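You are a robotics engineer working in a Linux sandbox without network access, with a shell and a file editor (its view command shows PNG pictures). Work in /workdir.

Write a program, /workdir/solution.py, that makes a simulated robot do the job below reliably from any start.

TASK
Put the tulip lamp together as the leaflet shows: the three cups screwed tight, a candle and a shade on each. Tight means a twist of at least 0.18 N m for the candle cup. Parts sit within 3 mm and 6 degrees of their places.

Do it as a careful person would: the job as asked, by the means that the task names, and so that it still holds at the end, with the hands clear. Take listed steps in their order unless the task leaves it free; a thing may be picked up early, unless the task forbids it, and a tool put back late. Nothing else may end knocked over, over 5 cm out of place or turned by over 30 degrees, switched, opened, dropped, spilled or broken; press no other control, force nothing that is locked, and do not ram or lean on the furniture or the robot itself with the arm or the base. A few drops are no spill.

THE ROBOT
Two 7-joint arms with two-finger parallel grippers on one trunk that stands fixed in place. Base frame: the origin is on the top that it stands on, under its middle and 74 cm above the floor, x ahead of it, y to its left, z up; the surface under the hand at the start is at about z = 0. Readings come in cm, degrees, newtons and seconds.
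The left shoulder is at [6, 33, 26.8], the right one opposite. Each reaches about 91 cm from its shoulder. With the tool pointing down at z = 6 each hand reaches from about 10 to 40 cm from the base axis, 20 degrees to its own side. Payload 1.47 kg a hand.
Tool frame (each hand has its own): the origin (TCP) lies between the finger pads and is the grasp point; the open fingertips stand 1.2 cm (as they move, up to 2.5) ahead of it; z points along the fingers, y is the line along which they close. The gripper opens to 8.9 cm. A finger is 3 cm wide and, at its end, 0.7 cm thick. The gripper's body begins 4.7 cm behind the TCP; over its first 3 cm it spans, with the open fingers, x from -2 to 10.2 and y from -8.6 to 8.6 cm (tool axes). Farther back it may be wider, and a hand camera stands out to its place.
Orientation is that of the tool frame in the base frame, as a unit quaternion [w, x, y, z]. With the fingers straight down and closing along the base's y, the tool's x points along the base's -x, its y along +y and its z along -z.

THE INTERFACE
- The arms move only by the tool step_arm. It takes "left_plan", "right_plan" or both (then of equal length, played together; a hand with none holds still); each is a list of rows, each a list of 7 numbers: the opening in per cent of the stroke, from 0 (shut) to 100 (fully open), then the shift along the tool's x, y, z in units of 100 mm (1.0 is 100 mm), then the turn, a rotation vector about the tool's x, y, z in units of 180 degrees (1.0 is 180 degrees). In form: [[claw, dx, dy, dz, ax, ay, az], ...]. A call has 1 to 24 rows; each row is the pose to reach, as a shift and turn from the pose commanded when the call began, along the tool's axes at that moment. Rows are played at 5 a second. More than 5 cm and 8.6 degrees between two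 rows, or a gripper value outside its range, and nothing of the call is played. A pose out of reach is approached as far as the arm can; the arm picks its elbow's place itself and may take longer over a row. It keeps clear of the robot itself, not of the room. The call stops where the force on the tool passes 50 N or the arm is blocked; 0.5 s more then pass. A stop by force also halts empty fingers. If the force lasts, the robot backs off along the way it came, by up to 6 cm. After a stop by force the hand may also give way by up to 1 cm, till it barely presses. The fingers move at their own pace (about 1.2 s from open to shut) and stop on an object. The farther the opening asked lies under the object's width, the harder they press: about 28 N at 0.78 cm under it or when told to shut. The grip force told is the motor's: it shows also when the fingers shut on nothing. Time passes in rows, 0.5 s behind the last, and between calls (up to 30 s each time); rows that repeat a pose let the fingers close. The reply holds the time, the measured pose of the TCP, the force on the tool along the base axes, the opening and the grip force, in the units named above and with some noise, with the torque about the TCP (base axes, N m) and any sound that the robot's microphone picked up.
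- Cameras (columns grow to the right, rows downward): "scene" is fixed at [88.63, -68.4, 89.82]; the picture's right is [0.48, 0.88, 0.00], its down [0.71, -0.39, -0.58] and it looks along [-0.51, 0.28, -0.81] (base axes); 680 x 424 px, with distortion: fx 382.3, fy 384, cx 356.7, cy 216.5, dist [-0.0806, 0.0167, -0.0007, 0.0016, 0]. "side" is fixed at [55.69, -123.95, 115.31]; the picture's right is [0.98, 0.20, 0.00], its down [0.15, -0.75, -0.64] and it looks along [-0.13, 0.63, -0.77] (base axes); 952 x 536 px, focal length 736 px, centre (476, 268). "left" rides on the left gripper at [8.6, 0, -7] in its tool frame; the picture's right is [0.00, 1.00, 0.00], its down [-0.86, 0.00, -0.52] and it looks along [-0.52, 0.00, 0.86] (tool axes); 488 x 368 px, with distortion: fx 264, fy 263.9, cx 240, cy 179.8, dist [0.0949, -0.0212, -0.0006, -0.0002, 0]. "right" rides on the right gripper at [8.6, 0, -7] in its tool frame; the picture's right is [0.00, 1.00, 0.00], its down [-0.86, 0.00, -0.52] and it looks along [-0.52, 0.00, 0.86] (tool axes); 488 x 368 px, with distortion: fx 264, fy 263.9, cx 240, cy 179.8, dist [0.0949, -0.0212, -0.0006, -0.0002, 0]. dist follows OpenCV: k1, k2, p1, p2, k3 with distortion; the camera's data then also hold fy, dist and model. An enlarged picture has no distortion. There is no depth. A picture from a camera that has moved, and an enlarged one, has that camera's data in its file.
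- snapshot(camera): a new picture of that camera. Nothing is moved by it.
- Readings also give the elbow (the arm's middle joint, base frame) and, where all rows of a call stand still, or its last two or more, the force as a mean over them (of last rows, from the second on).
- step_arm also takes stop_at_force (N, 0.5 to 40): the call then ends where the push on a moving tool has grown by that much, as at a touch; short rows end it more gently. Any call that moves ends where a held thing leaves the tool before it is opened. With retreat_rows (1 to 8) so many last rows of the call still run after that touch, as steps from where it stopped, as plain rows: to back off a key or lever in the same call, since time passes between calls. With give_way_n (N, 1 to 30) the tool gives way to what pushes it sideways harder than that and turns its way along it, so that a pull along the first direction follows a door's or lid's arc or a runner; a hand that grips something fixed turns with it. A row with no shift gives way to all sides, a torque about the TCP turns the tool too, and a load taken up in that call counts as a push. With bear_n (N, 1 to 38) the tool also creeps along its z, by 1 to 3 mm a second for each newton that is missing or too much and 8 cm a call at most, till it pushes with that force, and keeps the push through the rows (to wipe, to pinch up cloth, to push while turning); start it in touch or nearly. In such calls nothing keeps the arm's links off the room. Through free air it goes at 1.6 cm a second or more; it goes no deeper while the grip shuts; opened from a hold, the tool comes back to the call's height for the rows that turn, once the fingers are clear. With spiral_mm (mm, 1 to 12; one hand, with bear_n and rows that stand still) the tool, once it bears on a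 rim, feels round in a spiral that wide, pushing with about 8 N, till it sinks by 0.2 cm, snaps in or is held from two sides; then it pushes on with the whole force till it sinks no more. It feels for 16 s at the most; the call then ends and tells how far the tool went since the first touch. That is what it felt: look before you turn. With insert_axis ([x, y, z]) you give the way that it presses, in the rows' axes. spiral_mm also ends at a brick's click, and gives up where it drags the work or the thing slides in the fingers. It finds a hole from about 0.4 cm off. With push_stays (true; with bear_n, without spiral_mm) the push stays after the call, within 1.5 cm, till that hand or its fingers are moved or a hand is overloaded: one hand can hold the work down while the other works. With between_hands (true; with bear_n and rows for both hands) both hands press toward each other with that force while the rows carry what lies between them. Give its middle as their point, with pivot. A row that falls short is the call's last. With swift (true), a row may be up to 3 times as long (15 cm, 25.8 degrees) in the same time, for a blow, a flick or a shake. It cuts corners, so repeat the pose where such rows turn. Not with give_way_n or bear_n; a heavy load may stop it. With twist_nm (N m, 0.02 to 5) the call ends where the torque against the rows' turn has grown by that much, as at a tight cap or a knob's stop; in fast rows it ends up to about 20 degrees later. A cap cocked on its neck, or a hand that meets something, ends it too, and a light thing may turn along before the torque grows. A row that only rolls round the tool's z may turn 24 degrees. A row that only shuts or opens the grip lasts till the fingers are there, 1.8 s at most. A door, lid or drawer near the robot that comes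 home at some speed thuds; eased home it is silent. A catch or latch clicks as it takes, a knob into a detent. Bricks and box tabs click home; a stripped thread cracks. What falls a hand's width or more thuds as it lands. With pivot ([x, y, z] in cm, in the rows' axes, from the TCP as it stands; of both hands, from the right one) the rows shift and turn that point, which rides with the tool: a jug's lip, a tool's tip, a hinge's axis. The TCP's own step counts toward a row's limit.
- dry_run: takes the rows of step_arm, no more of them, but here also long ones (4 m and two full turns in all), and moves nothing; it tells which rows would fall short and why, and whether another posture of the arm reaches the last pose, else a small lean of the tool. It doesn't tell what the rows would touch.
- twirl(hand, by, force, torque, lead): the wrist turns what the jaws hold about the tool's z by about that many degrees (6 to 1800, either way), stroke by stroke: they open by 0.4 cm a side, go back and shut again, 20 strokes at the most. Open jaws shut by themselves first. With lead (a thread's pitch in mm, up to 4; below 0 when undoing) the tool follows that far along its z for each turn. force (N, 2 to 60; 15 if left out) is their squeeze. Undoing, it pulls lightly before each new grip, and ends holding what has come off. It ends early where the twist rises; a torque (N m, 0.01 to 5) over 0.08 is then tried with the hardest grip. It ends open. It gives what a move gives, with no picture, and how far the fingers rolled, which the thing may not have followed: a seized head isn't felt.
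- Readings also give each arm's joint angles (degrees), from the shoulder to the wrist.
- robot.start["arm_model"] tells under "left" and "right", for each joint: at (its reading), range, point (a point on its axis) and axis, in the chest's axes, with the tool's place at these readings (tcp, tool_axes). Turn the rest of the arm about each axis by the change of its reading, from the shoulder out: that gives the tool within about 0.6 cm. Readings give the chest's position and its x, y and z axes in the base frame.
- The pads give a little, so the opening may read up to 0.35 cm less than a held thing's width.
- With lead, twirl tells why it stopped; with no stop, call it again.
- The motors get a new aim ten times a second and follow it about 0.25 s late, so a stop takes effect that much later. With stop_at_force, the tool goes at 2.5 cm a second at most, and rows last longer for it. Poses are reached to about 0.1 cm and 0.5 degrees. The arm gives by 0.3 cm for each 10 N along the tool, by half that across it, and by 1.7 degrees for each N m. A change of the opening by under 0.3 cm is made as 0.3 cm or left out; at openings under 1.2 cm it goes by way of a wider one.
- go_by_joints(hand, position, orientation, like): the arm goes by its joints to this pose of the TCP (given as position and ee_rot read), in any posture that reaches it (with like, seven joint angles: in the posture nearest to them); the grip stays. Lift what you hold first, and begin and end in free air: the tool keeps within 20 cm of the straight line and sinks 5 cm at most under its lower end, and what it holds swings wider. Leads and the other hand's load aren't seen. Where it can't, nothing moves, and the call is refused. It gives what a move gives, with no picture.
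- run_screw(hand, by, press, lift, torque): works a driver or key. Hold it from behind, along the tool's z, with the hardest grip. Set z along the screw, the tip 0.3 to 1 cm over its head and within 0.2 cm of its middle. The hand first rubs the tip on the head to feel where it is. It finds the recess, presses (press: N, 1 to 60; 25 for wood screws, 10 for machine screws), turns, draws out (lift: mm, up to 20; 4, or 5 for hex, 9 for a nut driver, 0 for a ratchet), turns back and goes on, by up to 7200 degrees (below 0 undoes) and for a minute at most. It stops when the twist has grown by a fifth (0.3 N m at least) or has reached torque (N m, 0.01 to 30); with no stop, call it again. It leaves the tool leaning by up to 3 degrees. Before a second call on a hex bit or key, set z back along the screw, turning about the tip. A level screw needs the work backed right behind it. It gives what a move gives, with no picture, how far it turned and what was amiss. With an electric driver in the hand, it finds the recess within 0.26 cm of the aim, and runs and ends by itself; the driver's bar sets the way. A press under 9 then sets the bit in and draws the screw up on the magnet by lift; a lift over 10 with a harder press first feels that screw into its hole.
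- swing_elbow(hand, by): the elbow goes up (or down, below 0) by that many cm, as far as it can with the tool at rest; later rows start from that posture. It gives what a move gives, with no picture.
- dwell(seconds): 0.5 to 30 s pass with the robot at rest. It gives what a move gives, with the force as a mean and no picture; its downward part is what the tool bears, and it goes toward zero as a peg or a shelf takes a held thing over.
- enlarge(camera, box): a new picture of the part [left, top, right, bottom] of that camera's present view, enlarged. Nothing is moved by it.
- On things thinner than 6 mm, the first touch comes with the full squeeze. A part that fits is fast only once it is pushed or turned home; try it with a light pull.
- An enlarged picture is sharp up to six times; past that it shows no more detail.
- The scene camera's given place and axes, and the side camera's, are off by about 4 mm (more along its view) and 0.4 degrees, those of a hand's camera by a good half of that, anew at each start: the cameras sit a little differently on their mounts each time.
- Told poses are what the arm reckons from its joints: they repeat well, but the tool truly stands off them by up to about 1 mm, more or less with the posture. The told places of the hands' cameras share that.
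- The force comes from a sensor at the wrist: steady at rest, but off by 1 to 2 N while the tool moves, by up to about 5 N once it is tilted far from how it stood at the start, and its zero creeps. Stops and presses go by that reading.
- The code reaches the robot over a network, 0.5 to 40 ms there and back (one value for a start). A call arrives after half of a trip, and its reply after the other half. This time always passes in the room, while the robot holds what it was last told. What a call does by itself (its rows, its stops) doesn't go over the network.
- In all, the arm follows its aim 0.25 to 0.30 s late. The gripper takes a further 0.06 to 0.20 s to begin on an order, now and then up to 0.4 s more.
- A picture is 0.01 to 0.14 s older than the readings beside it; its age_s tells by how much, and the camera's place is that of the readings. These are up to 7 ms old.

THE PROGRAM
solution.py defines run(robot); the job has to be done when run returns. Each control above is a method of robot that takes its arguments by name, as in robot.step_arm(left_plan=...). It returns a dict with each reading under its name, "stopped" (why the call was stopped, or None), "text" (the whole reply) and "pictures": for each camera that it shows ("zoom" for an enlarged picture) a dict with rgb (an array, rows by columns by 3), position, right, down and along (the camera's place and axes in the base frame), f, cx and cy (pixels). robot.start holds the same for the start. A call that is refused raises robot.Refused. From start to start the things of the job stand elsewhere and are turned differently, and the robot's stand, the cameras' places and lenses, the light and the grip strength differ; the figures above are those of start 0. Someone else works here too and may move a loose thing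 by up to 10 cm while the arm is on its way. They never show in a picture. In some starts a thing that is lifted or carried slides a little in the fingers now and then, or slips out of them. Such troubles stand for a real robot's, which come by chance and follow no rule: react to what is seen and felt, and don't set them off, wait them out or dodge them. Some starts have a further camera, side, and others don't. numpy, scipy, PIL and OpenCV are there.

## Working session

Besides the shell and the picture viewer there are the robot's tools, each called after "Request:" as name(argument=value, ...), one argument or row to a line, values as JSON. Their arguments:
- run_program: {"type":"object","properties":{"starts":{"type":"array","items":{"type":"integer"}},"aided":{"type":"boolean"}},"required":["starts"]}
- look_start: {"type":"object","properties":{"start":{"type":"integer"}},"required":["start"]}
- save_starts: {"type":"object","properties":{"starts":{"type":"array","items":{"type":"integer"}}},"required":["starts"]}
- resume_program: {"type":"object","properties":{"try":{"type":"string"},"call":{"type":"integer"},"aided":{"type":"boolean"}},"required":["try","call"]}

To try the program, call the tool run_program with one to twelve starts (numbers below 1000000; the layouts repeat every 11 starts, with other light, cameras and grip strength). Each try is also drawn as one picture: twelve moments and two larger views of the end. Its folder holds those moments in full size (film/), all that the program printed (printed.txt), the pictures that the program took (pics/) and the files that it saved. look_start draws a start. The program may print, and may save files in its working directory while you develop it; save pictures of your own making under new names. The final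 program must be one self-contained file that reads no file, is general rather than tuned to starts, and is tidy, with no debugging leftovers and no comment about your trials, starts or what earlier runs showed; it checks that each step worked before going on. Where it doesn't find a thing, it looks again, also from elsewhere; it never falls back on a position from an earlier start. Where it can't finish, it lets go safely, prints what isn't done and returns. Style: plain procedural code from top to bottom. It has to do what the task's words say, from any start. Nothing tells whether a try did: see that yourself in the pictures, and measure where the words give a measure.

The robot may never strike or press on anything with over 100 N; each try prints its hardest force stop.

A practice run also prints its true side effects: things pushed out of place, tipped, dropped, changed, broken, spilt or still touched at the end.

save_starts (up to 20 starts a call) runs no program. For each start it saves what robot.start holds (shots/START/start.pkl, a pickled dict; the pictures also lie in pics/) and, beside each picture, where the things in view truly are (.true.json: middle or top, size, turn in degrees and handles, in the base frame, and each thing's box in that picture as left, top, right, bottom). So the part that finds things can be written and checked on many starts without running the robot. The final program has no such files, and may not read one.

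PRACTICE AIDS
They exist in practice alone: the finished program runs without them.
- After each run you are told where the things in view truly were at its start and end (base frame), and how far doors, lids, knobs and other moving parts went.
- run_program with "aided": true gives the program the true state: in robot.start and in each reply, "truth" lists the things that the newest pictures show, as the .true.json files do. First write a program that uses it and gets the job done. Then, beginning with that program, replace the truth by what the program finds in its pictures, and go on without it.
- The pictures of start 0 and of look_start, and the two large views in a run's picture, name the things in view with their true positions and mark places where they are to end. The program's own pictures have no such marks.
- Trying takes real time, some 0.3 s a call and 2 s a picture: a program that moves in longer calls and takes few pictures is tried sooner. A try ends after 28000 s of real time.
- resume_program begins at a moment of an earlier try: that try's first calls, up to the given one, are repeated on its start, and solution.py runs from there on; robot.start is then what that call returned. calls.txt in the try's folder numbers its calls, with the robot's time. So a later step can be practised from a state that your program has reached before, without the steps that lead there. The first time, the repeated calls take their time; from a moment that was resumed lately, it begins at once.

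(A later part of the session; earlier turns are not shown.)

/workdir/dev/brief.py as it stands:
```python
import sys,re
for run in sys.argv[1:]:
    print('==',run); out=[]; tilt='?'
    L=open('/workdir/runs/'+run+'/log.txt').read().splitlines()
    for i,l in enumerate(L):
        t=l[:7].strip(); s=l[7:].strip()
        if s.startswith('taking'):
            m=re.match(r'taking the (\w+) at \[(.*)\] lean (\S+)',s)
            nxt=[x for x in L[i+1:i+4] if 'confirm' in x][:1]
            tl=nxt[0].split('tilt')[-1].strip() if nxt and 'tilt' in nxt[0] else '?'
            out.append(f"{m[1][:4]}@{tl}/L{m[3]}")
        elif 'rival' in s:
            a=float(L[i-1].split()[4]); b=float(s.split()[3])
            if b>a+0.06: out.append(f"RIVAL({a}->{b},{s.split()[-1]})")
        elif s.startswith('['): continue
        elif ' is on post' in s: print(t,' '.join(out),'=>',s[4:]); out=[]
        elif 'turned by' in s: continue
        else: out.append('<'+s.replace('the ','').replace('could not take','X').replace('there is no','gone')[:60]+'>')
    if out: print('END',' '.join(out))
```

Request:
run_program(
  starts=[22,26,27,30,31,32,37,12,13,17],
)

```text
start 22: the program ran to its end; ended at 2235 s after 1710 calls; force stops 0; side effects: none; picture: runs/024_start22/film.png
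truly, at the start (base frame, cm): red stem middle [79.9, -43.1, 2.6], turned -57.0 degrees; brass collar middle [13.9, -28.2, 0.6], turned 6.0 degrees; brass branch middle [44.7, -21.7, 1.7], turned -52.0 degrees; drip dish middle [28.2, -48.0, 0.6], turned 164.0 degrees; white candle middle [29.4, -16.7, 3.5], turned 156.0 degrees; tulip shade middle [70.6, -41.3, 4.3], turned -55.0 degrees; drip dish middle [24.3, -12.4, 0.6], turned 72.0 degrees; white candle middle [51.0, -18.7, 3.5], turned 18.0 degrees; tulip shade middle [54.0, -34.0, 4.3], turned -51.0 degrees; drip dish middle [6.5, -13.6, 0.6], turned 19.0 degrees; white candle middle [59.2, -27.4, 3.5], turned 82.0 degrees; tulip shade middle [63.2, -54.0, 4.3], turned 163.0 degrees; candle cup middle [23.8, -34.3, 1.8], turned 100.0 degrees; candle cup middle [27.9, -1.9, 1.8], turned 90.0 degrees; candle cup middle [13.4, 4.0, 1.8], turned -90.0 degrees; lamp leaflet middle [62.4, -9.3, 13.3], turned -50.0 degrees
truly, at the end (base frame, cm): red stem middle [35.5, -28.1, 4.6], turned -123.0 degrees; brass collar middle [35.6, -28.1, 7.8], turned -69.0 degrees; brass branch middle [35.6, -28.1, 10.1], turned 135.0 degrees; drip dish middle [35.6, -28.1, 12.4], turned 153.0 degrees; white candle middle [41.6, -34.1, 15.1], turned 60.0 degrees; tulip shade middle [29.7, -22.1, 16.4], turned 88.0 degrees; drip dish middle [41.6, -34.1, 10.0], turned 25.0 degrees; white candle middle [35.6, -28.0, 17.5], turned -30.0 degrees; tulip shade middle [41.5, -34.0, 16.4], turned -96.0 degrees; drip dish middle [29.6, -22.0, 10.0], turned 111.0 degrees; white candle middle [29.7, -22.0, 15.1], turned 3.0 degrees; tulip shade middle [30.2, -47.0, 4.3], turned 150.0 degrees; candle cup middle [29.6, -22.0, 11.6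], turned -121.0 degrees; candle cup middle [35.6, -28.1, 14.0], turned -40.0 degrees; candle cup middle [41.6, -34.1, 11.6], turned 146.0 degrees; lamp foot middle [35.6, -28.1, 6.7], turned -45.0 degrees
Not done: shade on post 0

start 26: the program ran to its end; ended at 1364 s after 916 calls; force stops 0; side effects: none; picture: runs/024_start26/film.png
truly, at the start (base frame, cm): red stem middle [11.3, -1.9, 2.6], turned 119.0 degrees; brass collar middle [67.0, 43.9, 0.6], turned 123.0 degrees; brass branch middle [41.3, 14.1, 1.7], turned -127.0 degrees; drip dish middle [31.8, 48.4, 0.6], turned -117.0 degrees; white candle middle [14.2, -8.5, 3.5], turned -114.0 degrees; tulip shade middle [27.4, 0.2, 4.3], turned -41.0 degrees; drip dish middle [53.1, 25.3, 0.6], turned 105.0 degrees; tulip shade middle [-4.3, 20.6, 4.3], turned -155.0 degrees; drip dish middle [22.3, 32.9, 0.6], turned -153.0 degrees; white candle middle [37.2, 30.4, 3.5], turned -134.0 degrees; tulip shade middle [3.5, -9.9, 4.3], turned -119.0 degrees; candle cup middle [45.7, 34.5, 1.8], turned 178.0 degrees; candle cup middle [17.5, 26.6, 1.8], turned -50.0 degrees; candle cup middle [58.9, 50.7, 1.8], turned -159.0 degrees; lamp leaflet middle [51.8, -1.1, 13.3], turned -138.0 degrees; lamp foot middle [28.5, 21.0, 6.7], turned -135.0 degrees
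truly, at the end (base frame, cm): red stem middle [28.5, 21.4, 4.6], turned 171.0 degrees; brass collar middle [28.5, 21.4, 7.8], turned 156.0 degrees; brass branch middle [28.5, 21.4, 10.1], turned -135.0 degrees; drip dish middle [22.5, 15.4, 10.0], turned 83.0 degrees; white candle middle [28.5, 21.4, 17.5], turned 11.0 degrees; tulip shade middle [22.6, 15.4, 16.4], turned -118.0 degrees; drip dish middle [28.5, 21.4, 12.4], turned 159.0 degrees; white candle middle [22.5, 15.4, 15.1], turned 134.0 degrees; tulip shade middle [28.6, 21.3, 18.8], turned 19.0 degrees; drip dish middle [34.4, 27.4, 10.0], turned -170.0 degrees; white candle middle [34.4, 27.4, 15.1], turned -64.0 degrees; tulip shade middle [34.5, 27.4, 16.4], turned -25.0 degrees; candle cup middle [22.5, 15.4, 11.6], turned 10.0 degrees; candle cup middle [34.4, 27.5, 11.6], turned 41.0 degrees; candle cup middle [28.5, 21.4, 14.0], turned -162.0 degrees; lamp foot middle [28.5, 21.4, 6.7], turned -132.0 degrees
The lamp is together.

start 27: the program ran to its end; ended at 120 s after 114 calls; force stops 0; side effects: none; picture: runs/024_start27/film.png
truly, at the start (base frame, cm): red stem middle [49.0, -64.4, 2.6], turned 95.0 degrees; brass collar middle [38.1, -8.8, 0.6], turned 81.0 degrees; brass branch middle [57.1, -30.1, 1.7], turned -38.0 degrees; drip dish middle [45.3, -16.1, 0.6], turned 32.0 degrees; white candle middle [44.2, -57.3, 3.5], turned -5.0 degrees; tulip shade middle [53.2, -39.0, 4.3], turned 16.0 degrees; drip dish middle [25.5, -35.4, 0.6], turned -166.0 degrees; white candle middle [59.2, -63.4, 3.5], turned 2.0 degrees; tulip shade middle [31.2, -43.6, 4.3], turned -170.0 degrees; drip dish middle [19.1, 2.9, 0.6], turned -105.0 degrees; white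 candle middle [66.6, -60.3, 3.5], turned -53.0 degrees; tulip shade middle [72.6, -49.0, 4.3], turned 105.0 degrees; candle cup middle [13.2, -6.9, 1.8], turned 149.0 degrees; candle cup middle [30.6, -12.8, 1.8], turned -177.0 degrees; candle cup middle [24.2, -20.1, 1.8], turned -70.0 degrees; lamp leaflet middle [53.5, 0.0, 13.3], turned -52.0 degrees
truly, at the end (base frame, cm): red stem middle [35.6, -28.1, 4.6], turned 91.0 degrees; brass collar middle [38.1, -8.8, 0.6], turned 81.0 degrees; brass branch middle [57.1, -30.1, 1.7], turned -38.0 degrees; drip dish middle [45.3, -16.1, 0.6], turned 32.0 degrees; white candle middle [44.2, -57.3, 3.5], turned -5.0 degrees; tulip shade middle [53.2, -39.0, 4.3], turned 16.0 degrees; drip dish middle [25.5, -35.4, 0.6], turned -166.0 degrees; white candle middle [59.2, -63.4, 3.5], turned 2.0 degrees; tulip shade middle [31.2, -43.6, 4.3], turned -170.0 degrees; drip dish middle [19.1, 2.9, 0.6], turned -105.0 degrees; white candle middle [66.6, -60.3, 3.5], turned -53.0 degrees; tulip shade middle [72.6, -49.0, 4.3], turned 105.0 degrees; candle cup middle [13.2, -6.9, 1.8], turned 149.0 degrees; candle cup middle [30.6, -12.8, 1.8], turned -177.0 degrees; candle cup middle [24.2, -20.1, 1.8], turned -70.0 degrees; lamp foot middle [35.6, -28.1, 6.7], turned -45.0 degrees
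Not done: stem on post 0, collar on post 0, branch on post 0, dish on post 0, dish on post -1, dish on post 1, cup on post 0, cup on post -1, cup on post 1, candle on post 0, candle on post -1, candle on post 1, shade on post -1, shade on post 1, shade on post 0

start 30: the program ran to its end; ended at 1475 s after 976 calls; force stops 0; side effects: none; picture: runs/024_start30/film.png
truly, at the start (base frame, cm): red stem middle [62.1, -33.0, 2.6], turned 84.0 degrees; brass collar middle [42.6, -12.0, 0.6], turned -7.0 degrees; brass branch middle [32.3, -42.0, 1.7], turned 144.0 degrees; drip dish middle [21.6, -18.5, 0.6], turned 101.0 degrees; white candle middle [38.1, -16.8, 3.5], turned 142.0 degrees; tulip shade middle [76.0, -34.3, 4.3], turned -59.0 degrees; drip dish middle [17.1, 12.5, 0.6], turned -70.0 degrees; white candle middle [27.7, -14.1, 3.5], turned -11.0 degrees; tulip shade middle [47.4, -18.9, 4.3], turned -52.0 degrees; drip dish middle [1.9, -18.3, 0.6], turned -72.0 degrees; white candle middle [56.3, -58.5, 3.5], turned 139.0 degrees; tulip shade middle [50.6, -28.9, 4.3], turned -16.0 degrees; candle cup middle [11.3, 1.4, 1.8], turned -12.0 degrees; candle cup middle [13.0, -25.2, 1.8], turned -14.0 degrees; candle cup middle [15.7, -6.5, 1.8], turned -26.0 degrees; lamp leaflet middle [55.4, 0.0, 13.3], turned -49.0 degrees
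truly, at the end (base frame, cm): red stem middle [31.9, -24.4, 4.6], turned 36.0 degrees; brass collar middle [31.9, -24.4, 7.8], turned -146.0 degrees; brass branch middle [31.9, -24.4, 10.1], turned 131.0 degrees; drip dish middle [26.3, -17.9, 10.0], turned 96.0 degrees; white candle middle [31.9, -24.4, 17.5], turned 80.0 degrees; tulip shade middle [37.5, -30.7, 16.4], turned -108.0 degrees; drip dish middle [32.0, -24.4, 12.4], turned 166.0 degrees; white candle middle [37.5, -30.8, 15.1], turned -85.0 degrees; tulip shade middle [31.9, -24.4, 18.8], turned -121.0 degrees; drip dish middle [37.5, -30.8, 10.0], turned 91.0 degrees; white candle middle [26.3, -18.0, 15.1], turned -2.0 degrees; tulip shade middle [26.4, -18.0, 16.4], turned 132.0 degrees; candle cup middle [37.5, -30.8, 11.6], turned -129.0 degrees; candle cup middle [26.3, -18.0, 11.6], turned 23.0 degrees; candle cup middle [31.9, -24.4, 14.0], turned 141.0 degrees; lamp foot middle [31.9, -24.4, 6.7], turned -50.0 degrees
The lamp is together.

start 31: the program ran to its end; ended at 1468 s after 970 calls; force stops 0; side effects: none; picture: runs/024_start31/film.png
truly, at the start (base frame, cm): red stem middle [79.0, -43.4, 2.6], turned -69.0 degrees; brass collar middle [18.8, 19.1, 0.6], turned 167.0 degrees; brass branch middle [44.3, -21.1, 1.7], turned -46.0 degrees; drip dish middle [28.2, -7.6, 0.6], turned 96.0 degrees; white candle middle [46.9, -35.7, 3.5], turned -104.0 degrees; tulip shade middle [34.6, -44.0, 4.3], turned 94.0 degrees; drip dish middle [19.7, -27.9, 0.6], turned -88.0 degrees; white candle middle [29.6, -36.8, 3.5], turned 101.0 degrees; tulip shade middle [59.9, -64.4, 4.3], turned -156.0 degrees; drip dish middle [17.1, 2.5, 0.6], turned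 18.0 degrees; white candle middle [57.1, -27.0, 3.5], turned 101.0 degrees; tulip shade middle [68.0, -38.9, 4.3], turned -145.0 degrees; candle cup middle [20.2, -39.6, 1.8], turned 42.0 degrees; candle cup middle [11.5, -7.9, 1.8], turned -44.0 degrees; candle cup middle [27.2, -18.1, 1.8], turned -157.0 degrees; lamp leaflet middle [58.8, -3.3, 13.3], turned -56.0 degrees
truly, at the end (base frame, cm): red stem middle [35.5, -28.1, 4.6], turned -112.0 degrees; brass collar middle [35.5, -28.1, 7.8], turned 46.0 degrees; brass branch middle [35.5, -28.0, 10.1], turned -43.0 degrees; drip dish middle [35.5, -28.0, 12.4], turned 3.0 degrees; white candle middle [41.7, -33.8, 15.1], turned -174.0 degrees; tulip shade middle [35.5, -28.0, 18.8], turned 58.0 degrees; drip dish middle [29.2, -22.2, 10.0], turned -44.0 degrees; white candle middle [35.5, -28.1, 17.5], turned 67.0 degrees; tulip shade middle [41.6, -33.8, 16.4], turned -167.0 degrees; drip dish middle [41.7, -33.9, 10.0], turned -80.0 degrees; white candle middle [29.3, -22.2, 15.1], turned 36.0 degrees; tulip shade middle [29.3, -22.2, 16.4], turned -4.0 degrees; candle cup middle [29.3, -22.2, 11.6], turned -137.0 degrees; candle cup middle [35.5, -28.0, 14.0], turned 167.0 degrees; candle cup middle [41.7, -33.8, 11.6], turned 66.0 degrees; lamp foot middle [35.5, -28.0, 6.7], turned -45.0 degrees
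The lamp is together.

start 32: the program ran to its end; ended at 1510 s after 1045 calls; force stops 0; side effects: none; picture: runs/024_start32/film.png
truly, at the start (base frame, cm): red stem middle [27.2, -8.4, 2.6], turned -122.0 degrees; brass collar middle [41.8, 54.0, 0.6], turned 164.0 degrees; brass branch middle [38.3, 15.5, 1.7], turned -132.0 degrees; drip dish middle [34.9, 49.9, 0.6], turned 75.0 degrees; white candle middle [17.2, 26.6, 3.5], turned -40.0 degrees; tulip shade middle [22.2, 40.1, 4.3], turned -98.0 degrees; drip dish middle [57.4, 56.1, 0.6], turned 108.0 degrees; white candle middle [25.3, 8.7, 3.5], turned -64.0 degrees; tulip shade middle [23.0, 1.6, 4.3], turned -30.0 degrees; drip dish middle [73.4, 49.0, 0.6], turned 24.0 degrees; white candle middle [10.8, 23.5, 3.5], turned 83.0 degrees; tulip shade middle [3.9, 9.8, 4.3], turned 141.0 degrees; candle cup middle [45.4, 44.0, 1.8], turned -94.0 degrees; candle cup middle [62.0, 44.0, 1.8], turned -55.0 degrees; candle cup middle [48.3, 36.1, 1.8], turned -45.0 degrees; lamp leaflet middle [62.1, 6.2, 13.3], turned -121.0 degrees
truly, at the end (base frame, cm): red stem middle [35.2, 28.2, 4.6], turned -20.0 degrees; brass collar middle [35.3, 28.2, 7.8], turned 177.0 degrees; brass branch middle [35.2, 28.2, 10.1], turned -141.0 degrees; drip dish middle [41.8, 33.4, 10.0], turned 75.0 degrees; white candle middle [28.7, 22.9, 15.1], turned -133.0 degrees; tulip shade middle [35.3, 28.1, 18.8], turned -83.0 degrees; drip dish middle [28.6, 22.9, 10.0], turned -64.0 degrees; white candle middle [41.8, 33.5, 15.1], turned 50.0 degrees; tulip shade middle [28.7, 22.9, 16.4], turned -109.0 degrees; drip dish middle [35.2, 28.2, 12.4], turned 48.0 degrees; white candle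 middle [35.2, 28.1, 17.5], turned 170.0 degrees; tulip shade middle [42.0, 33.5, 16.4], turned -130.0 degrees; candle cup middle [28.6, 22.9, 11.6], turned 36.0 degrees; candle cup middle [35.2, 28.2, 14.0], turned -71.0 degrees; candle cup middle [41.9, 33.5, 11.6], turned -14.0 degrees; lamp foot middle [35.2, 28.2, 6.7], turned -137.0 degrees
The lamp is together.

start 37: the program ran to its end; ended at 1317 s after 901 calls; force stops 0; side effects: none; picture: runs/024_start37/film.png
truly, at the start (base frame, cm): red stem middle [11.3, -1.9, 2.6], turned 119.0 degrees; brass collar middle [67.0, 43.9, 0.6], turned 123.0 degrees; brass branch middle [41.3, 14.1, 1.7], turned -127.0 degrees; drip dish middle [31.8, 48.4, 0.6], turned -117.0 degrees; white candle middle [14.2, -8.5, 3.5], turned -114.0 degrees; tulip shade middle [27.4, 0.2, 4.3], turned -41.0 degrees; drip dish middle [53.1, 25.3, 0.6], turned 105.0 degrees; white candle middle [30.6, -16.2, 3.5], turned 146.0 degrees; tulip shade middle [-4.3, 20.6, 4.3], turned -155.0 degrees; drip dish middle [22.3, 32.9, 0.6], turned -153.0 degrees; white candle middle [37.2, 30.4, 3.5], turned -134.0 degrees; tulip shade middle [3.5, -9.9, 4.3], turned -119.0 degrees; candle cup middle [45.7, 34.5, 1.8], turned 178.0 degrees; candle cup middle [17.5, 26.6, 1.8], turned -50.0 degrees; candle cup middle [58.9, 50.7, 1.8], turned -159.0 degrees; lamp leaflet middle [51.8, -1.1, 13.3], turned -138.0 degrees
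truly, at the end (base frame, cm): red stem middle [28.4, 21.2, 4.6], turned 168.0 degrees; brass collar middle [28.4, 21.3, 7.8], turned 155.0 degrees; brass branch middle [28.5, 21.3, 10.1], turned -137.0 degrees; drip dish middle [22.2, 15.5, 10.0], turned 77.0 degrees; white candle middle [28.4, 21.3, 17.5], turned 7.0 degrees; tulip shade middle [22.3, 15.5, 16.4], turned -121.0 degrees; drip dish middle [28.5, 21.3, 12.4], turned 157.0 degrees; white candle middle [22.3, 15.6, 15.1], turned 132.0 degrees; tulip shade middle [28.5, 21.2, 18.8], turned 17.0 degrees; drip dish middle [34.7, 27.1, 10.0], turned -154.0 degrees; white candle middle [34.7, 27.0, 15.1], turned 107.0 degrees; tulip shade middle [34.7, 27.0, 16.4], turned -29.0 degrees; candle cup middle [22.2, 15.5, 11.6], turned 7.0 degrees; candle cup middle [34.7, 27.1, 11.6], turned 37.0 degrees; candle cup middle [28.4, 21.3, 14.0], turned -166.0 degrees; lamp foot middle [28.4, 21.3, 6.7], turned -135.0 degrees
The lamp is together.

start 12: the program ran to its end; ended at 1436 s after 957 calls; force stops 0; side effects: none; picture: runs/024_start12/film.png
truly, at the start (base frame, cm): red stem middle [48.2, -32.8, 2.6], turned -112.0 degrees; brass collar middle [9.7, -13.3, 0.6], turned -51.0 degrees; brass branch middle [48.3, -19.8, 1.7], turned -60.0 degrees; drip dish middle [26.4, -17.3, 0.6], turned 165.0 degrees; white candle middle [28.7, -43.8, 3.5], turned -103.0 degrees; tulip shade middle [55.6, -39.3, 4.3], turned 84.0 degrees; drip dish middle [21.4, -2.4, 0.6], turned -9.0 degrees; white candle middle [67.6, -22.8, 3.5], turned 160.0 degrees; tulip shade middle [67.4, -43.8, 4.3], turned 75.0 degrees; drip dish middle [13.3, -6.9, 0.6], turned -35.0 degrees; white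 candle middle [65.9, -59.0, 3.5], turned -49.0 degrees; tulip shade middle [43.0, -56.3, 4.3], turned 152.0 degrees; candle cup middle [2.6, -19.0, 1.8], turned 90.0 degrees; candle cup middle [9.4, 4.0, 1.8], turned -33.0 degrees; candle cup middle [32.0, -5.5, 1.8], turned 78.0 degrees; lamp leaflet middle [54.2, -0.5, 13.3], turned -51.0 degrees
truly, at the end (base frame, cm): red stem middle [35.5, -28.0, 4.6], turned -154.0 degrees; brass collar middle [35.5, -28.1, 7.8], turned -161.0 degrees; brass branch middle [35.5, -28.1, 10.1], turned -43.0 degrees; drip dish middle [29.2, -22.3, 10.0], turned -36.0 degrees; white candle middle [35.5, -28.0, 17.5], turned -119.0 degrees; tulip shade middle [29.3, -22.3, 16.4], turned -131.0 degrees; drip dish middle [35.5, -28.0, 12.4], turned -115.0 degrees; white candle middle [41.7, -33.9, 15.1], turned 152.0 degrees; tulip shade middle [41.6, -33.8, 16.4], turned 41.0 degrees; drip dish middle [41.8, -33.9, 10.0], turned -167.0 degrees; white candle middle [29.3, -22.3, 15.1], turned 127.0 degrees; tulip shade middle [35.6, -28.1, 18.8], turned 142.0 degrees; candle cup middle [41.7, -33.8, 11.6], turned -114.0 degrees; candle cup middle [29.2, -22.3, 11.6], turned 36.0 degrees; candle cup middle [35.5, -28.1, 14.0], turned -39.0 degrees; lamp foot middle [35.5, -28.1, 6.7], turned -45.0 degrees
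The lamp is together.

start 13: the program ran to its end; ended at 1413 s after 967 calls; force stops 0; side effects: none; picture: runs/024_start13/film.png
truly, at the start (base frame, cm): red stem middle [5.0, 18.5, 2.6], turned 170.0 degrees; brass collar middle [55.3, 36.6, 0.6], turned 115.0 degrees; brass branch middle [36.6, 48.7, 1.7], turned 146.0 degrees; drip dish middle [45.6, 57.3, 0.6], turned -132.0 degrees; white candle middle [39.3, 19.4, 3.5], turned -31.0 degrees; tulip shade middle [26.6, 10.8, 4.3], turned -47.0 degrees; drip dish middle [19.4, 34.6, 0.6], turned 170.0 degrees; white candle middle [35.3, 13.5, 3.5], turned -133.0 degrees; tulip shade middle [18.5, 3.9, 4.3], turned 90.0 degrees; drip dish middle [78.1, 37.3, 0.6], turned 102.0 degrees; white candle middle [7.5, 8.3, 3.5], turned -108.0 degrees; tulip shade middle [31.8, -0.1, 4.3], turned 74.0 degrees; candle cup middle [46.8, 18.6, 1.8], turned 44.0 degrees; candle cup middle [62.9, 54.8, 1.8], turned 15.0 degrees; candle cup middle [44.6, 36.3, 1.8], turned 67.0 degrees; lamp leaflet middle [63.4, 10.9, 13.3], turned -128.0 degrees
truly, at the end (base frame, cm): red stem middle [35.3, 28.2, 4.6], turned 4.0 degrees; brass collar middle [35.4, 28.2, 7.8], turned 150.0 degrees; brass branch middle [35.4, 28.2, 10.1], turned -139.0 degrees; drip dish middle [35.4, 28.2, 12.4], turned -124.0 degrees; white candle middle [41.8, 33.7, 15.1], turned 167.0 degrees; tulip shade middle [41.9, 33.7, 16.4], turned 72.0 degrees; drip dish middle [41.9, 33.7, 10.0], turned -174.0 degrees; white candle middle [35.4, 28.1, 17.5], turned -58.0 degrees; tulip shade middle [35.4, 28.1, 18.8], turned -163.0 degrees; drip dish middle [28.9, 22.6, 10.0], turned -70.0 degrees; white candle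 middle [29.0, 22.6, 15.1], turned 169.0 degrees; tulip shade middle [29.0, 22.6, 16.4], turned -13.0 degrees; candle cup middle [28.9, 22.6, 11.6], turned -92.0 degrees; candle cup middle [35.4, 28.2, 14.0], turned 5.0 degrees; candle cup middle [41.8, 33.7, 11.6], turned 54.0 degrees; lamp foot middle [35.4, 28.2, 6.7], turned -136.0 degrees
The lamp is together.

start 17: the program ran to its end; ended at 1635 s after 1153 calls; force stops 0; side effects: none; picture: runs/024_start17/film.png
truly, at the start (base frame, cm): red stem middle [64.5, -35.3, 2.6], turned 129.0 degrees; brass collar middle [16.0, -11.0, 0.6], turned -9.0 degrees; brass branch middle [44.7, -18.9, 1.7], turned 110.0 degrees; drip dish middle [21.4, -0.8, 0.6], turned 50.0 degrees; white candle middle [21.1, -37.5, 3.5], turned -38.0 degrees; tulip shade middle [52.0, -66.2, 4.3], turned 168.0 degrees; drip dish middle [24.9, -19.0, 0.6], turned 95.0 degrees; white candle middle [57.5, -59.1, 3.5], turned -159.0 degrees; tulip shade middle [36.3, -48.3, 4.3], turned -106.0 degrees; drip dish middle [10.5, -21.2, 0.6], turned -14.0 degrees; white candle middle [52.4, -56.3, 3.5], turned 87.0 degrees; tulip shade middle [51.6, -35.4, 4.3], turned -43.0 degrees; candle cup middle [55.8, -29.9, 1.8], turned -150.0 degrees; candle cup middle [13.0, 2.8, 1.8], turned 25.0 degrees; candle cup middle [32.8, -1.8, 1.8], turned 175.0 degrees; lamp leaflet middle [51.9, 0.0, 13.3], turned -45.0 degrees
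truly, at the end (base frame, cm): red stem middle [35.5, -28.1, 4.6], turned 173.0 degrees; brass collar middle [35.6, -28.1, 7.8], turned -118.0 degrees; brass branch middle [35.5, -28.1, 10.1], turned 138.0 degrees; drip dish middle [35.5, -28.1, 12.4], turned -85.0 degrees; white candle middle [41.8, -33.8, 15.1], turned -63.0 degrees; tulip shade middle [41.8, -33.8, 16.4], turned 162.0 degrees; drip dish middle [41.8, -33.8, 10.0], turned 75.0 degrees; white candle middle [35.5, -28.1, 17.5], turned 154.0 degrees; tulip shade middle [29.3, -22.4, 16.4], turned 60.0 degrees; drip dish middle [29.2, -22.4, 10.0], turned 55.0 degrees; white candle middle [29.2, -22.4, 15.1], turned -23.0 degrees; tulip shade middle [35.5, -28.1, 18.8], turned -38.0 degrees; candle cup middle [41.8, -33.8, 11.6], turned 99.0 degrees; candle cup middle [29.2, -22.4, 11.6], turned -13.0 degrees; candle cup middle [35.5, -28.1, 14.0], turned 9.0 degrees; lamp foot middle [35.5, -28.1, 6.7], turned -45.0 degrees
The lamp is together.
```

```bash
cd /workdir; python dev/brief.py 024_start22 024_start27 024_start17 024_start26 024_start32| cut -c1-700; cat runs/024_start27/log.txt | cut -c1-200
```

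```text
== 024_start22
238.0 stem@0/L8 stem@0/L0 <STAGE lamp was at [ 35.6  -28.06   0.  ] 135.9 belief moved > <lamp seems to stand at [ 35.6 -28.1]> <gone collar at [ 14.  -28.2]> stem@0/L0 <STAGE take off> <stem is not seated: it stands 0.07 cm high> => stem is on post 0
380.7 coll@0/L-35 coll@0/L0 <STAGE lamp was at [ 35.62 -28.07   0.  ] 135.8 belief moved > <lamp seems to stand at [ 35.6 -28.1]> <gone cup at [ 23.8 -34.3]> coll@0/L0 => collar is on post 0
468.5 bran@0/L-16 bran@0/L0 <STAGE take off> <branch is not seated: it stands -0.03 cm high> => branch is on post 0
532.7 dish@0/L0 <STAGE lamp was at [ 35.65 -28.04   0.  ] 135.7 belief moved > <lamp seems to stand at [ 35.6 -28.1]> <STAGE take off> <dish is not seated: it stands 0.05 cm high> => dish is on post 0
581.9 dish@0/L0 <STAGE take off> <dish is not seated: it stands 0.02 cm high> => dish is on post -1
637.7 dish@0/L-16 dish@0/L0 => dish is on post 1
777.2 cup@0/L0 <STAGE lamp was at [ 35.61 -28.12   0.  ] 135.2 belief moved > <lamp seems to stand at [ 35.6 -28.1]> => cup is on post 0
902.2 cup@0/L0 => cup is on post -1
1057.2 cup@0/L-16 cup@0/L0 <STAGE lamp was at [ 35.65 -28.05   0.  ] 134.4 belief moved > <lamp seems to stand at [ 35.7 -28.1]> => cup is on post 1
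1146.6 cand@0/L0 <STAGE rolled candle -30> <STAGE candle flipped in belief> cand@0/L0 => candle is on post 0
1224.6 cand@0/L-16 cand@0/L0 <STAGE take off> <candle is not seated: it stands 0.15 cm high> => candle is on post -1
1423.5 cand@90/L0 cand@90/L-24 RIVAL(0.74->0.97,90) cand@90/L-24 cand@0/L0 <STAGE rolled candle -30> cand@90/L-24 cand@0/L0 => candle is on post 1
1505.9 shad@0/L0 <STAGE lamp was at [ 35.61 -28.1    0.  ] 134.8 belief moved > <lamp seems to stand at [ 35.7 -27.9]> <STAGE take off> <shade is not seated: it stands 0.12 cm high> => shade is on post -1
1542.2 shad@0/L0 => shade is on post 1
END shad@0/L0 <STAGE lamp was at [ 35.69 -28.11   0.  ] 134.7 belief moved > <lamp seems to stand at [ 39.7 -30.3]> <lamp seems to stand at [ 36.7 -32.3]> <lamp seems to stand at [ 39.7 -30.3]> <lamp seems to stand at [ 39.7 -30.5]> shad@0/L0 <lamp seems to stand at [ 39.7 -30.5]> <lamp seems to stand at [ 39.7 -30.5]> <lamp seems to stand at [ 39.7 -30.3]> <lamp seems to stand at [ 39.7 -30.3]> shad@0/L0 <lamp seems to stand at [ 39.7 -30.3]> <lamp seems to stand at [ 39.7 -30.3]> <lamp seems to stand at [ 39.7 -30.5]> <lamp seems to stand at [ 39.7 -30.3]> shad@0/L0 <lamp seems to stand at [ 36.7 -32.3]> <lamp seems to stand at [ 39.7 -30.3]> <lamp seems to stand at [ 39.7 -30.5]> <lamp se
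== 024_start27
END stem@0/L0 <STAGE take off> <stem is not seated: it stands 0.1 cm high>
== 024_start17
252.7 stem@0/L0 <STAGE lamp was at [ 35.53 -28.04   0.  ] 136.8 belief moved > <stem is not on lamp> stem@104/L16 stem@104/L-30 RIVAL(0.58->0.86,104) stem@104/L-30 stem@0/L0 => stem is on post 0
374.4 coll@0/L0 <STAGE lamp was at [ 35.56 -28.03   0.  ] 136.8 belief moved > <lamp seems to stand at [ 35.5 -28.1]> <gone dish at [ 10.4 -21.3]> coll@0/L0 <STAGE take off> <collar is not seated: it stands 0.03 cm high> => collar is on post 0
427.7 bran@0/L0 <STAGE take off> <branch is not seated: it stands -0.02 cm high> => branch is on post 0
473.8 dish@0/L0 <STAGE take off> <dish is not seated: it stands 0.04 cm high> => dish is on post 0
550.3 dish@0/L16 dish@0/L0 <STAGE take off> <dish is not seated: it stands -0.0 cm high> => dish is on post -1
644.6 dish@0/L-30 dish@0/L0 <STAGE lamp was at [ 35.6  -28.04  -0.  ] 137.8 belief moved > <lamp seems to stand at [ 35.5 -28.1]> <STAGE take off> <dish is not seated: it stands 0.03 cm high> => dish is on post 1
792.1 cup@0/L0 <STAGE lamp was at [ 35.47 -28.04   0.  ] 138.0 belief moved > <lamp seems to stand at [ 35.5 -28.1]> <gone candle at [ 21.1 -37.5]> => cup is on post 0
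933.3 cup@0/L0 <STAGE lamp was at [ 35.55 -28.     0.  ] 137.6 belief moved > <lamp seems to stand at [ 35.5 -28.1]> => cup is on post -1
1063.5 cup@0/L0 <STAGE lamp was at [ 35.58 -28.05   0.  ] 137.4 belief moved > <lamp seems to stand at [ 35.5 -28.1]> => cup is on post 1
1155.0 cand@0/L0 <STAGE rolled candle -30> <STAGE candle flipped in belief> cand@0/L0 => candle is on post 0
1326.1 cand@90/L-35 cand@0/L0 RIVAL(0.64->0.94,180) cand@0/L0 <gone candle at [ 62.  -30.8]> cand@0/L-16 cand@0/L0 <STAGE lamp was at [ 35.49 -28.07   0.  ] 138.1 belief moved > <lamp seems to stand at [ 35.5 -28.1]> => candle is on post -1
1529.8 cand@180/L-24 cand@90/L-24 cand@0/L0 <STAGE rolled candle -30> cand@90/L0 <gone candle at [ 37.7 -20.8]> cand@90/L-24 cand@0/L0 => candle is on post 1
1564.0 shad@0/L0 => shade is on post -1
1598.8 shad@0/L0 => shade is on post 1
1632.8 shad@0/L0 => shade is on post 0
== 024_start26
137.9 stem@0/L0 <STAGE take off> <stem is not seated: it stands 0.07 cm high> => stem is on post 0
269.0 coll@0/L0 <STAGE lamp was at [28.51 20.97  0.  ] 42.3 belief moved by [> <lamp seems to stand at [28.5 20.9]> <gone cup at [17.5 26.6]> coll@0/L0 <STAGE take off> <collar is not seated: it stands 0.03 cm high> => collar is on post 0
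394.9 bran@0/L0 <STAGE lamp was at [28.52 20.99  0.  ] 42.4 belief moved by [> <lamp seems to stand at [28.6 20.9]> bran@0/L0 <STAGE take off> <branch is not seated: it stands 0.01 cm high> => branch is on post 0
460.2 dish@0/L0 <STAGE lamp was at [28.52 20.96  0.  ] 42.4 belief moved by [> <lamp seems to stand at [28.5 20.9]> <STAGE take off> <dish is not seated: it stands 0.03 cm high> => dish is on post 0
511.6 dish@0/L0 <STAGE take off> <dish is not seated: it stands 0.01 cm high> => dish is on post -1
565.1 dish@0/L-30 dish@0/L0 => dish is on post 1
666.7 cup@0/L0 => cup is on post 0
814.0 cup@0/L0 <STAGE lamp was at [28.52 20.96  0.  ] 42.3 belief moved by [> <lamp seems to stand at [28.6 21.4]> <gone cup at [17.4 26.5]> => cup is on post -1
957.6 cup@0/L42 cup@0/L0 => cup is on post 1
1008.4 cand@0/L0 <STAGE no roll> cand@0/L0 => candle is on post 0
1038.6 cand@0/L0 => candle is on post -1
1196.8 cand@0/L-35 cand@0/L0 <STAGE rolled candle -30> cand@90/L-24 cand@0/L0 => candle is on post 1
1230.4 shad@0/L0 => shade is on post -1
1296.1 shad@?/L-16 <a move was not finished: it found no way there; nothing move> <X shade: no way there> shad@0/L-8 RIVAL(0.66->0.78,0) shad@0/L-8 shad@0/L0 => shade is on post 1
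1361.6 shad@0/L-16 shad@0/L0 => shade is on post 0
== 024_start32
183.9 stem@0/L0 <STAGE lamp was at [35.61 28.08  0.  ] 43.6 belief moved by [> <lamp seems to stand at [35.6 28. ]> <gone candle at [17.2 26.6]> stem@0/L0 => stem is on post 0
286.6 coll@0/L0 <STAGE lamp was at [35.62 28.14  0.  ] 41.6 belief moved by [> <lamp seems to stand at [35.6 28.1]> coll@0/L0 => collar is on post 0
384.6 bran@0/L0 <STAGE lamp was at [35.64 28.11  0.  ] 43.7 belief moved by [> <lamp seems to stand at [35.6 28. ]> bran@0/L0 => branch is on post 0
458.4 dish@0/L0 <STAGE lamp was at [35.66 28.12 -0.  ] 40.6 belief moved by [> <lamp seems to stand at [35.6 28.1]> <gone candle at [14.3 38.9]> <STAGE take off> <dish is not seated: it stands 0.06 cm high> => dish is on post 0
487.6 dish@0/L0 => dish is on post -1
561.2 dish@0/L0 <STAGE lamp was at [35.56 27.98 -0.  ] 40.4 belief moved by [> <lamp seems to stand at [35.6 28. ]> <gone candle at [10.8 23.5]> <STAGE take off> <dish is not seated: it stands 0.1 cm high> => dish is on post 1
664.6 cup@0/L0 => cup is on post 0
790.0 cup@0/L0 => cup is on post -1
895.1 cup@0/L0 => cup is on post 1
1047.6 cand@0/L0 <gone candle at [-7.7 33.9]> <STAGE rolled candle -30> <STAGE candle flipped in belief> cand@90/L0 cand@90/L-30 RIVAL(0.74->0.96,90) <gone candle at [13.1 24.4]> cand@0/L-35 cand@0/L0 => candle is on post 0
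1105.3 cand@0/L-35 cand@0/L0 => candle is on post -1
1270.5 cand@90/L-24 cand@0/L0 <STAGE rolled candle -30> cand@90/L-24 cand@0/L0 => candle is on post 1
1336.8 shad@0/L0 <STAGE lamp was at [35.26 28.25  0.  ] 38.7 belief moved by [> <lamp seems to stand at [35.5 28.3]> <gone shade at [22.2 40.9]> <gone block at [19.2 16.9]> => shade is on post -1
1405.9 shad@0/L0 <STAGE take off> <shade is not seated: it stands 0.12 cm high> => shade is on post 1
1507.5 shad@0/L-35 <gone shade at [ 2.8 42. ]> shad@0/L-16 shad@0/L0 => shade is on post 0
   54.3    [1] foot foot [ 35.63 -28.06] key along 136.0 mount [ 1.37  2.62  0.58  0.15  0.04 -0.12] match 0.85 [0.9, 0.92, 0.93, 0.92]
   54.3  taking the stem at [ 49.1 -64.4   2.6] lean 0
   75.8    [2] confirm stem 0.88 1.0 [-0.03 -0.    0.  ] tilt 0
   75.8    [3] rival stem 0.88 tilt 0
   81.5    [4] confirm stem 0.86 1.0 [-0.04  0.03  0.  ] tilt 0
   88.3    [5] held stem 0.83 0.84 [-0.09  0.    6.85] (array([-0.04,  0.  ,  6.82]), array([-0. ,  0.4,  0. ])) (array([ 0.07, -0.01,  6.72]), array([0.1, 0.6, 0. ]))
   88.3    [6] lamp foot 0.87 [-0.01 -0.03  0.  ] 136.0
  100.7    [7] lower  True short 0.01 [-1.4  1.8 -1.2] [ 35.6  -28.07   2.06]
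  101.8  STAGE take off
  104.8    [8] track foot 0.88 [0.04 0.01 0.  ] 136.0
  104.8    [9] seat stem 0.83 [-0.03 -0.02  0.1 ] 0.2
  104.8  the stem is not seated: it stands 0.1 cm high
```

```bash
cd /workdir; head -16 runs/024_start17/log.txt | cut -c1-200; tail -12 runs/024_start27/calls.txt; awk '$1>1540' runs/024_start22/log.txt | head -14 | cut -c1-200; grep -h "lamp foot" runs/02[0-4]_*/log.txt | awk '{print $5}' | sort | uniq -c | head -50
```

```text
   52.9    [1] foot foot [ 35.53 -28.04] key along 136.8 mount [ 1.21  3.3   5.09 -0.01 -0.09 -0.06] match 0.89 [0.92, 0.92, 0.94, 0.93]
   52.9  taking the stem at [ 64.5 -35.2   2.6] lean 0
   76.1    [2] confirm stem 0.88 1.0 [-0.02 -0.02  0.  ] tilt 0
   76.1    [3] rival stem 0.88 tilt 0
   81.8    [4] confirm stem 0.86 1.0 [-0.05  0.02  0.  ] tilt 0
   84.8  STAGE lamp was at [ 35.53 -28.04   0.  ] 136.8 belief moved by [ 0.  -2.2  0. ] 0
   88.6    [5] held stem 0.85 0.86 [-0.03  0.02  6.77] (array([0.02, 0.07, 6.74]), array([-0.2,  0.1,  0. ])) (array([0.18, 0.05, 6.62]), array([-0. ,  0.7, -0. ]))
   88.6    [6] lamp foot 0.55 [0.58 0.46 0.  ] 136.8
   93.5    [7] lower  False short 10.23 [-0.1 -0.1 -0.9] [ 36.07 -29.85  12.28]
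   95.7    [8] bear  None short 8.83 [-0.1 -0.3 -0.9] [ 36.06 -29.92  10.88]
   99.7    [9] lower  False short 4.86 [ 0.7 -2.6 -0.9] [ 36.15 -29.94   6.91]
  101.9    [10] bear  None short 3.4 [ 0.  -0.2 -0.9] [ 36.13 -29.98   5.45]
  103.6    [11] lower  False short 1.86 [0.3 0.1 0. ] [ 36.26 -30.     3.91]
  105.7    [12] bear  None short 1.27 [ 3.  -1.1  0.4] [ 36.42 -29.93   3.32]
  106.8    [13] lower  False short 0.98 [ 3.   0.4 -1.2] [ 36.41 -29.95   3.03]
  108.9    [14] bear  None short 0.23 [ 0.7 -0.7  4.3] [ 36.42 -29.94   2.28]
103 103.8 s step_arm
104 104.8 s dwell
105 104.8 s enlarge
106 104.9 s enlarge
107 106.2 s step_arm
108 107.0 s step_arm
109 111.3 s step_arm
110 113.2 s step_arm
111 115.0 s step_arm
112 116.1 s step_arm
113 118.7 s step_arm
114 120.5 s go_by_joints
 1542.2    [227] track foot 0.81 [-0.02 -0.05  0.  ] 134.7
 1542.2    [228] seat shade 0.92 [-0.01  0.    0.19] 0.2
 1542.2  the shade is on post 1
 1542.2  taking the shade at [ 63.2 -54.    4.3] lean 0
 1550.4    [229] confirm shade 0.96 1.0 [-0.01 -0.01  0.  ] tilt 0
 1555.9    [230] confirm shade 0.91 0.88 [ 0.03 -0.02  0.  ] tilt 0
 1559.6  STAGE lamp was at [ 35.69 -28.11   0.  ] 134.7 belief moved by [2.  0.3 0. ] 0
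 1565.2    [231] held shade 0.88 0.88 [ 0.06 -0.    6.52] (array([ 0.09, -0.02,  6.44]), array([ 0. ,  0.1, -0. ])) (array([ 0.12, -0.03,  6.4 ]), array([ 0. , -0.1, -0. ]))
 1565.2    [232] lamp foot 0.34 [-0.8  -0.81  0.  ] 134.7
 1574.5  the lamp seems to stand at [ 39.7 -30.3]
 1588.9    [233] held shade 0.88 0.88 [ 0.09 -0.02  6.44] (array([ 0.1 , -0.01,  6.4 ]), array([-0. , -0.1, -0. ])) (array([ 0.1 , -0.01,  6.39]), array([-0.1, -0.2,  0. ]))
 1588.9    [234] lamp foot 0.33 [-0.8  -0.81  0.  ] 134.7
 1597.4  the lamp seems to stand at [ 36.7 -32.3]
 1611.8    [235] held shade 0.88 0.88 [ 0.1  -0.01  6.4 ] (array([ 0.11, -0.01,  6.4 ]), array([ 0., -0.,  0.])) (array([ 0.11, -0.01,  6.4 ]), array([ 0., -0.,  0.]))
      1 0.06
      3 0.07
      2 0.08
      1 0.1
      1 0.12
      2 0.14
      2 0.15
      1 0.16
      1 0.17
      1 0.18
      3 0.19
      2 0.2
      2 0.21
      1 0.22
      2 0.23
      2 0.24
      2 0.25
      3 0.26
      3 0.27
      2 0.3
      2 0.31
      3 0.32
      8 0.33
      5 0.34
      3 0.35
      3 0.37
      1 0.38
      1 0.39
      2 0.4
      1 0.41
      1 0.55
      4 0.72
      7 0.73
      5 0.74
     13 0.75
     15 0.76
     21 0.77
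     33 0.78
     18 0.79
     31 0.8
     26 0.81
     42 0.82
     50 0.83
     55 0.84
     46 0.85
     45 0.86
     37 0.87
     27 0.88
     24 0.89
     15 0.9
```

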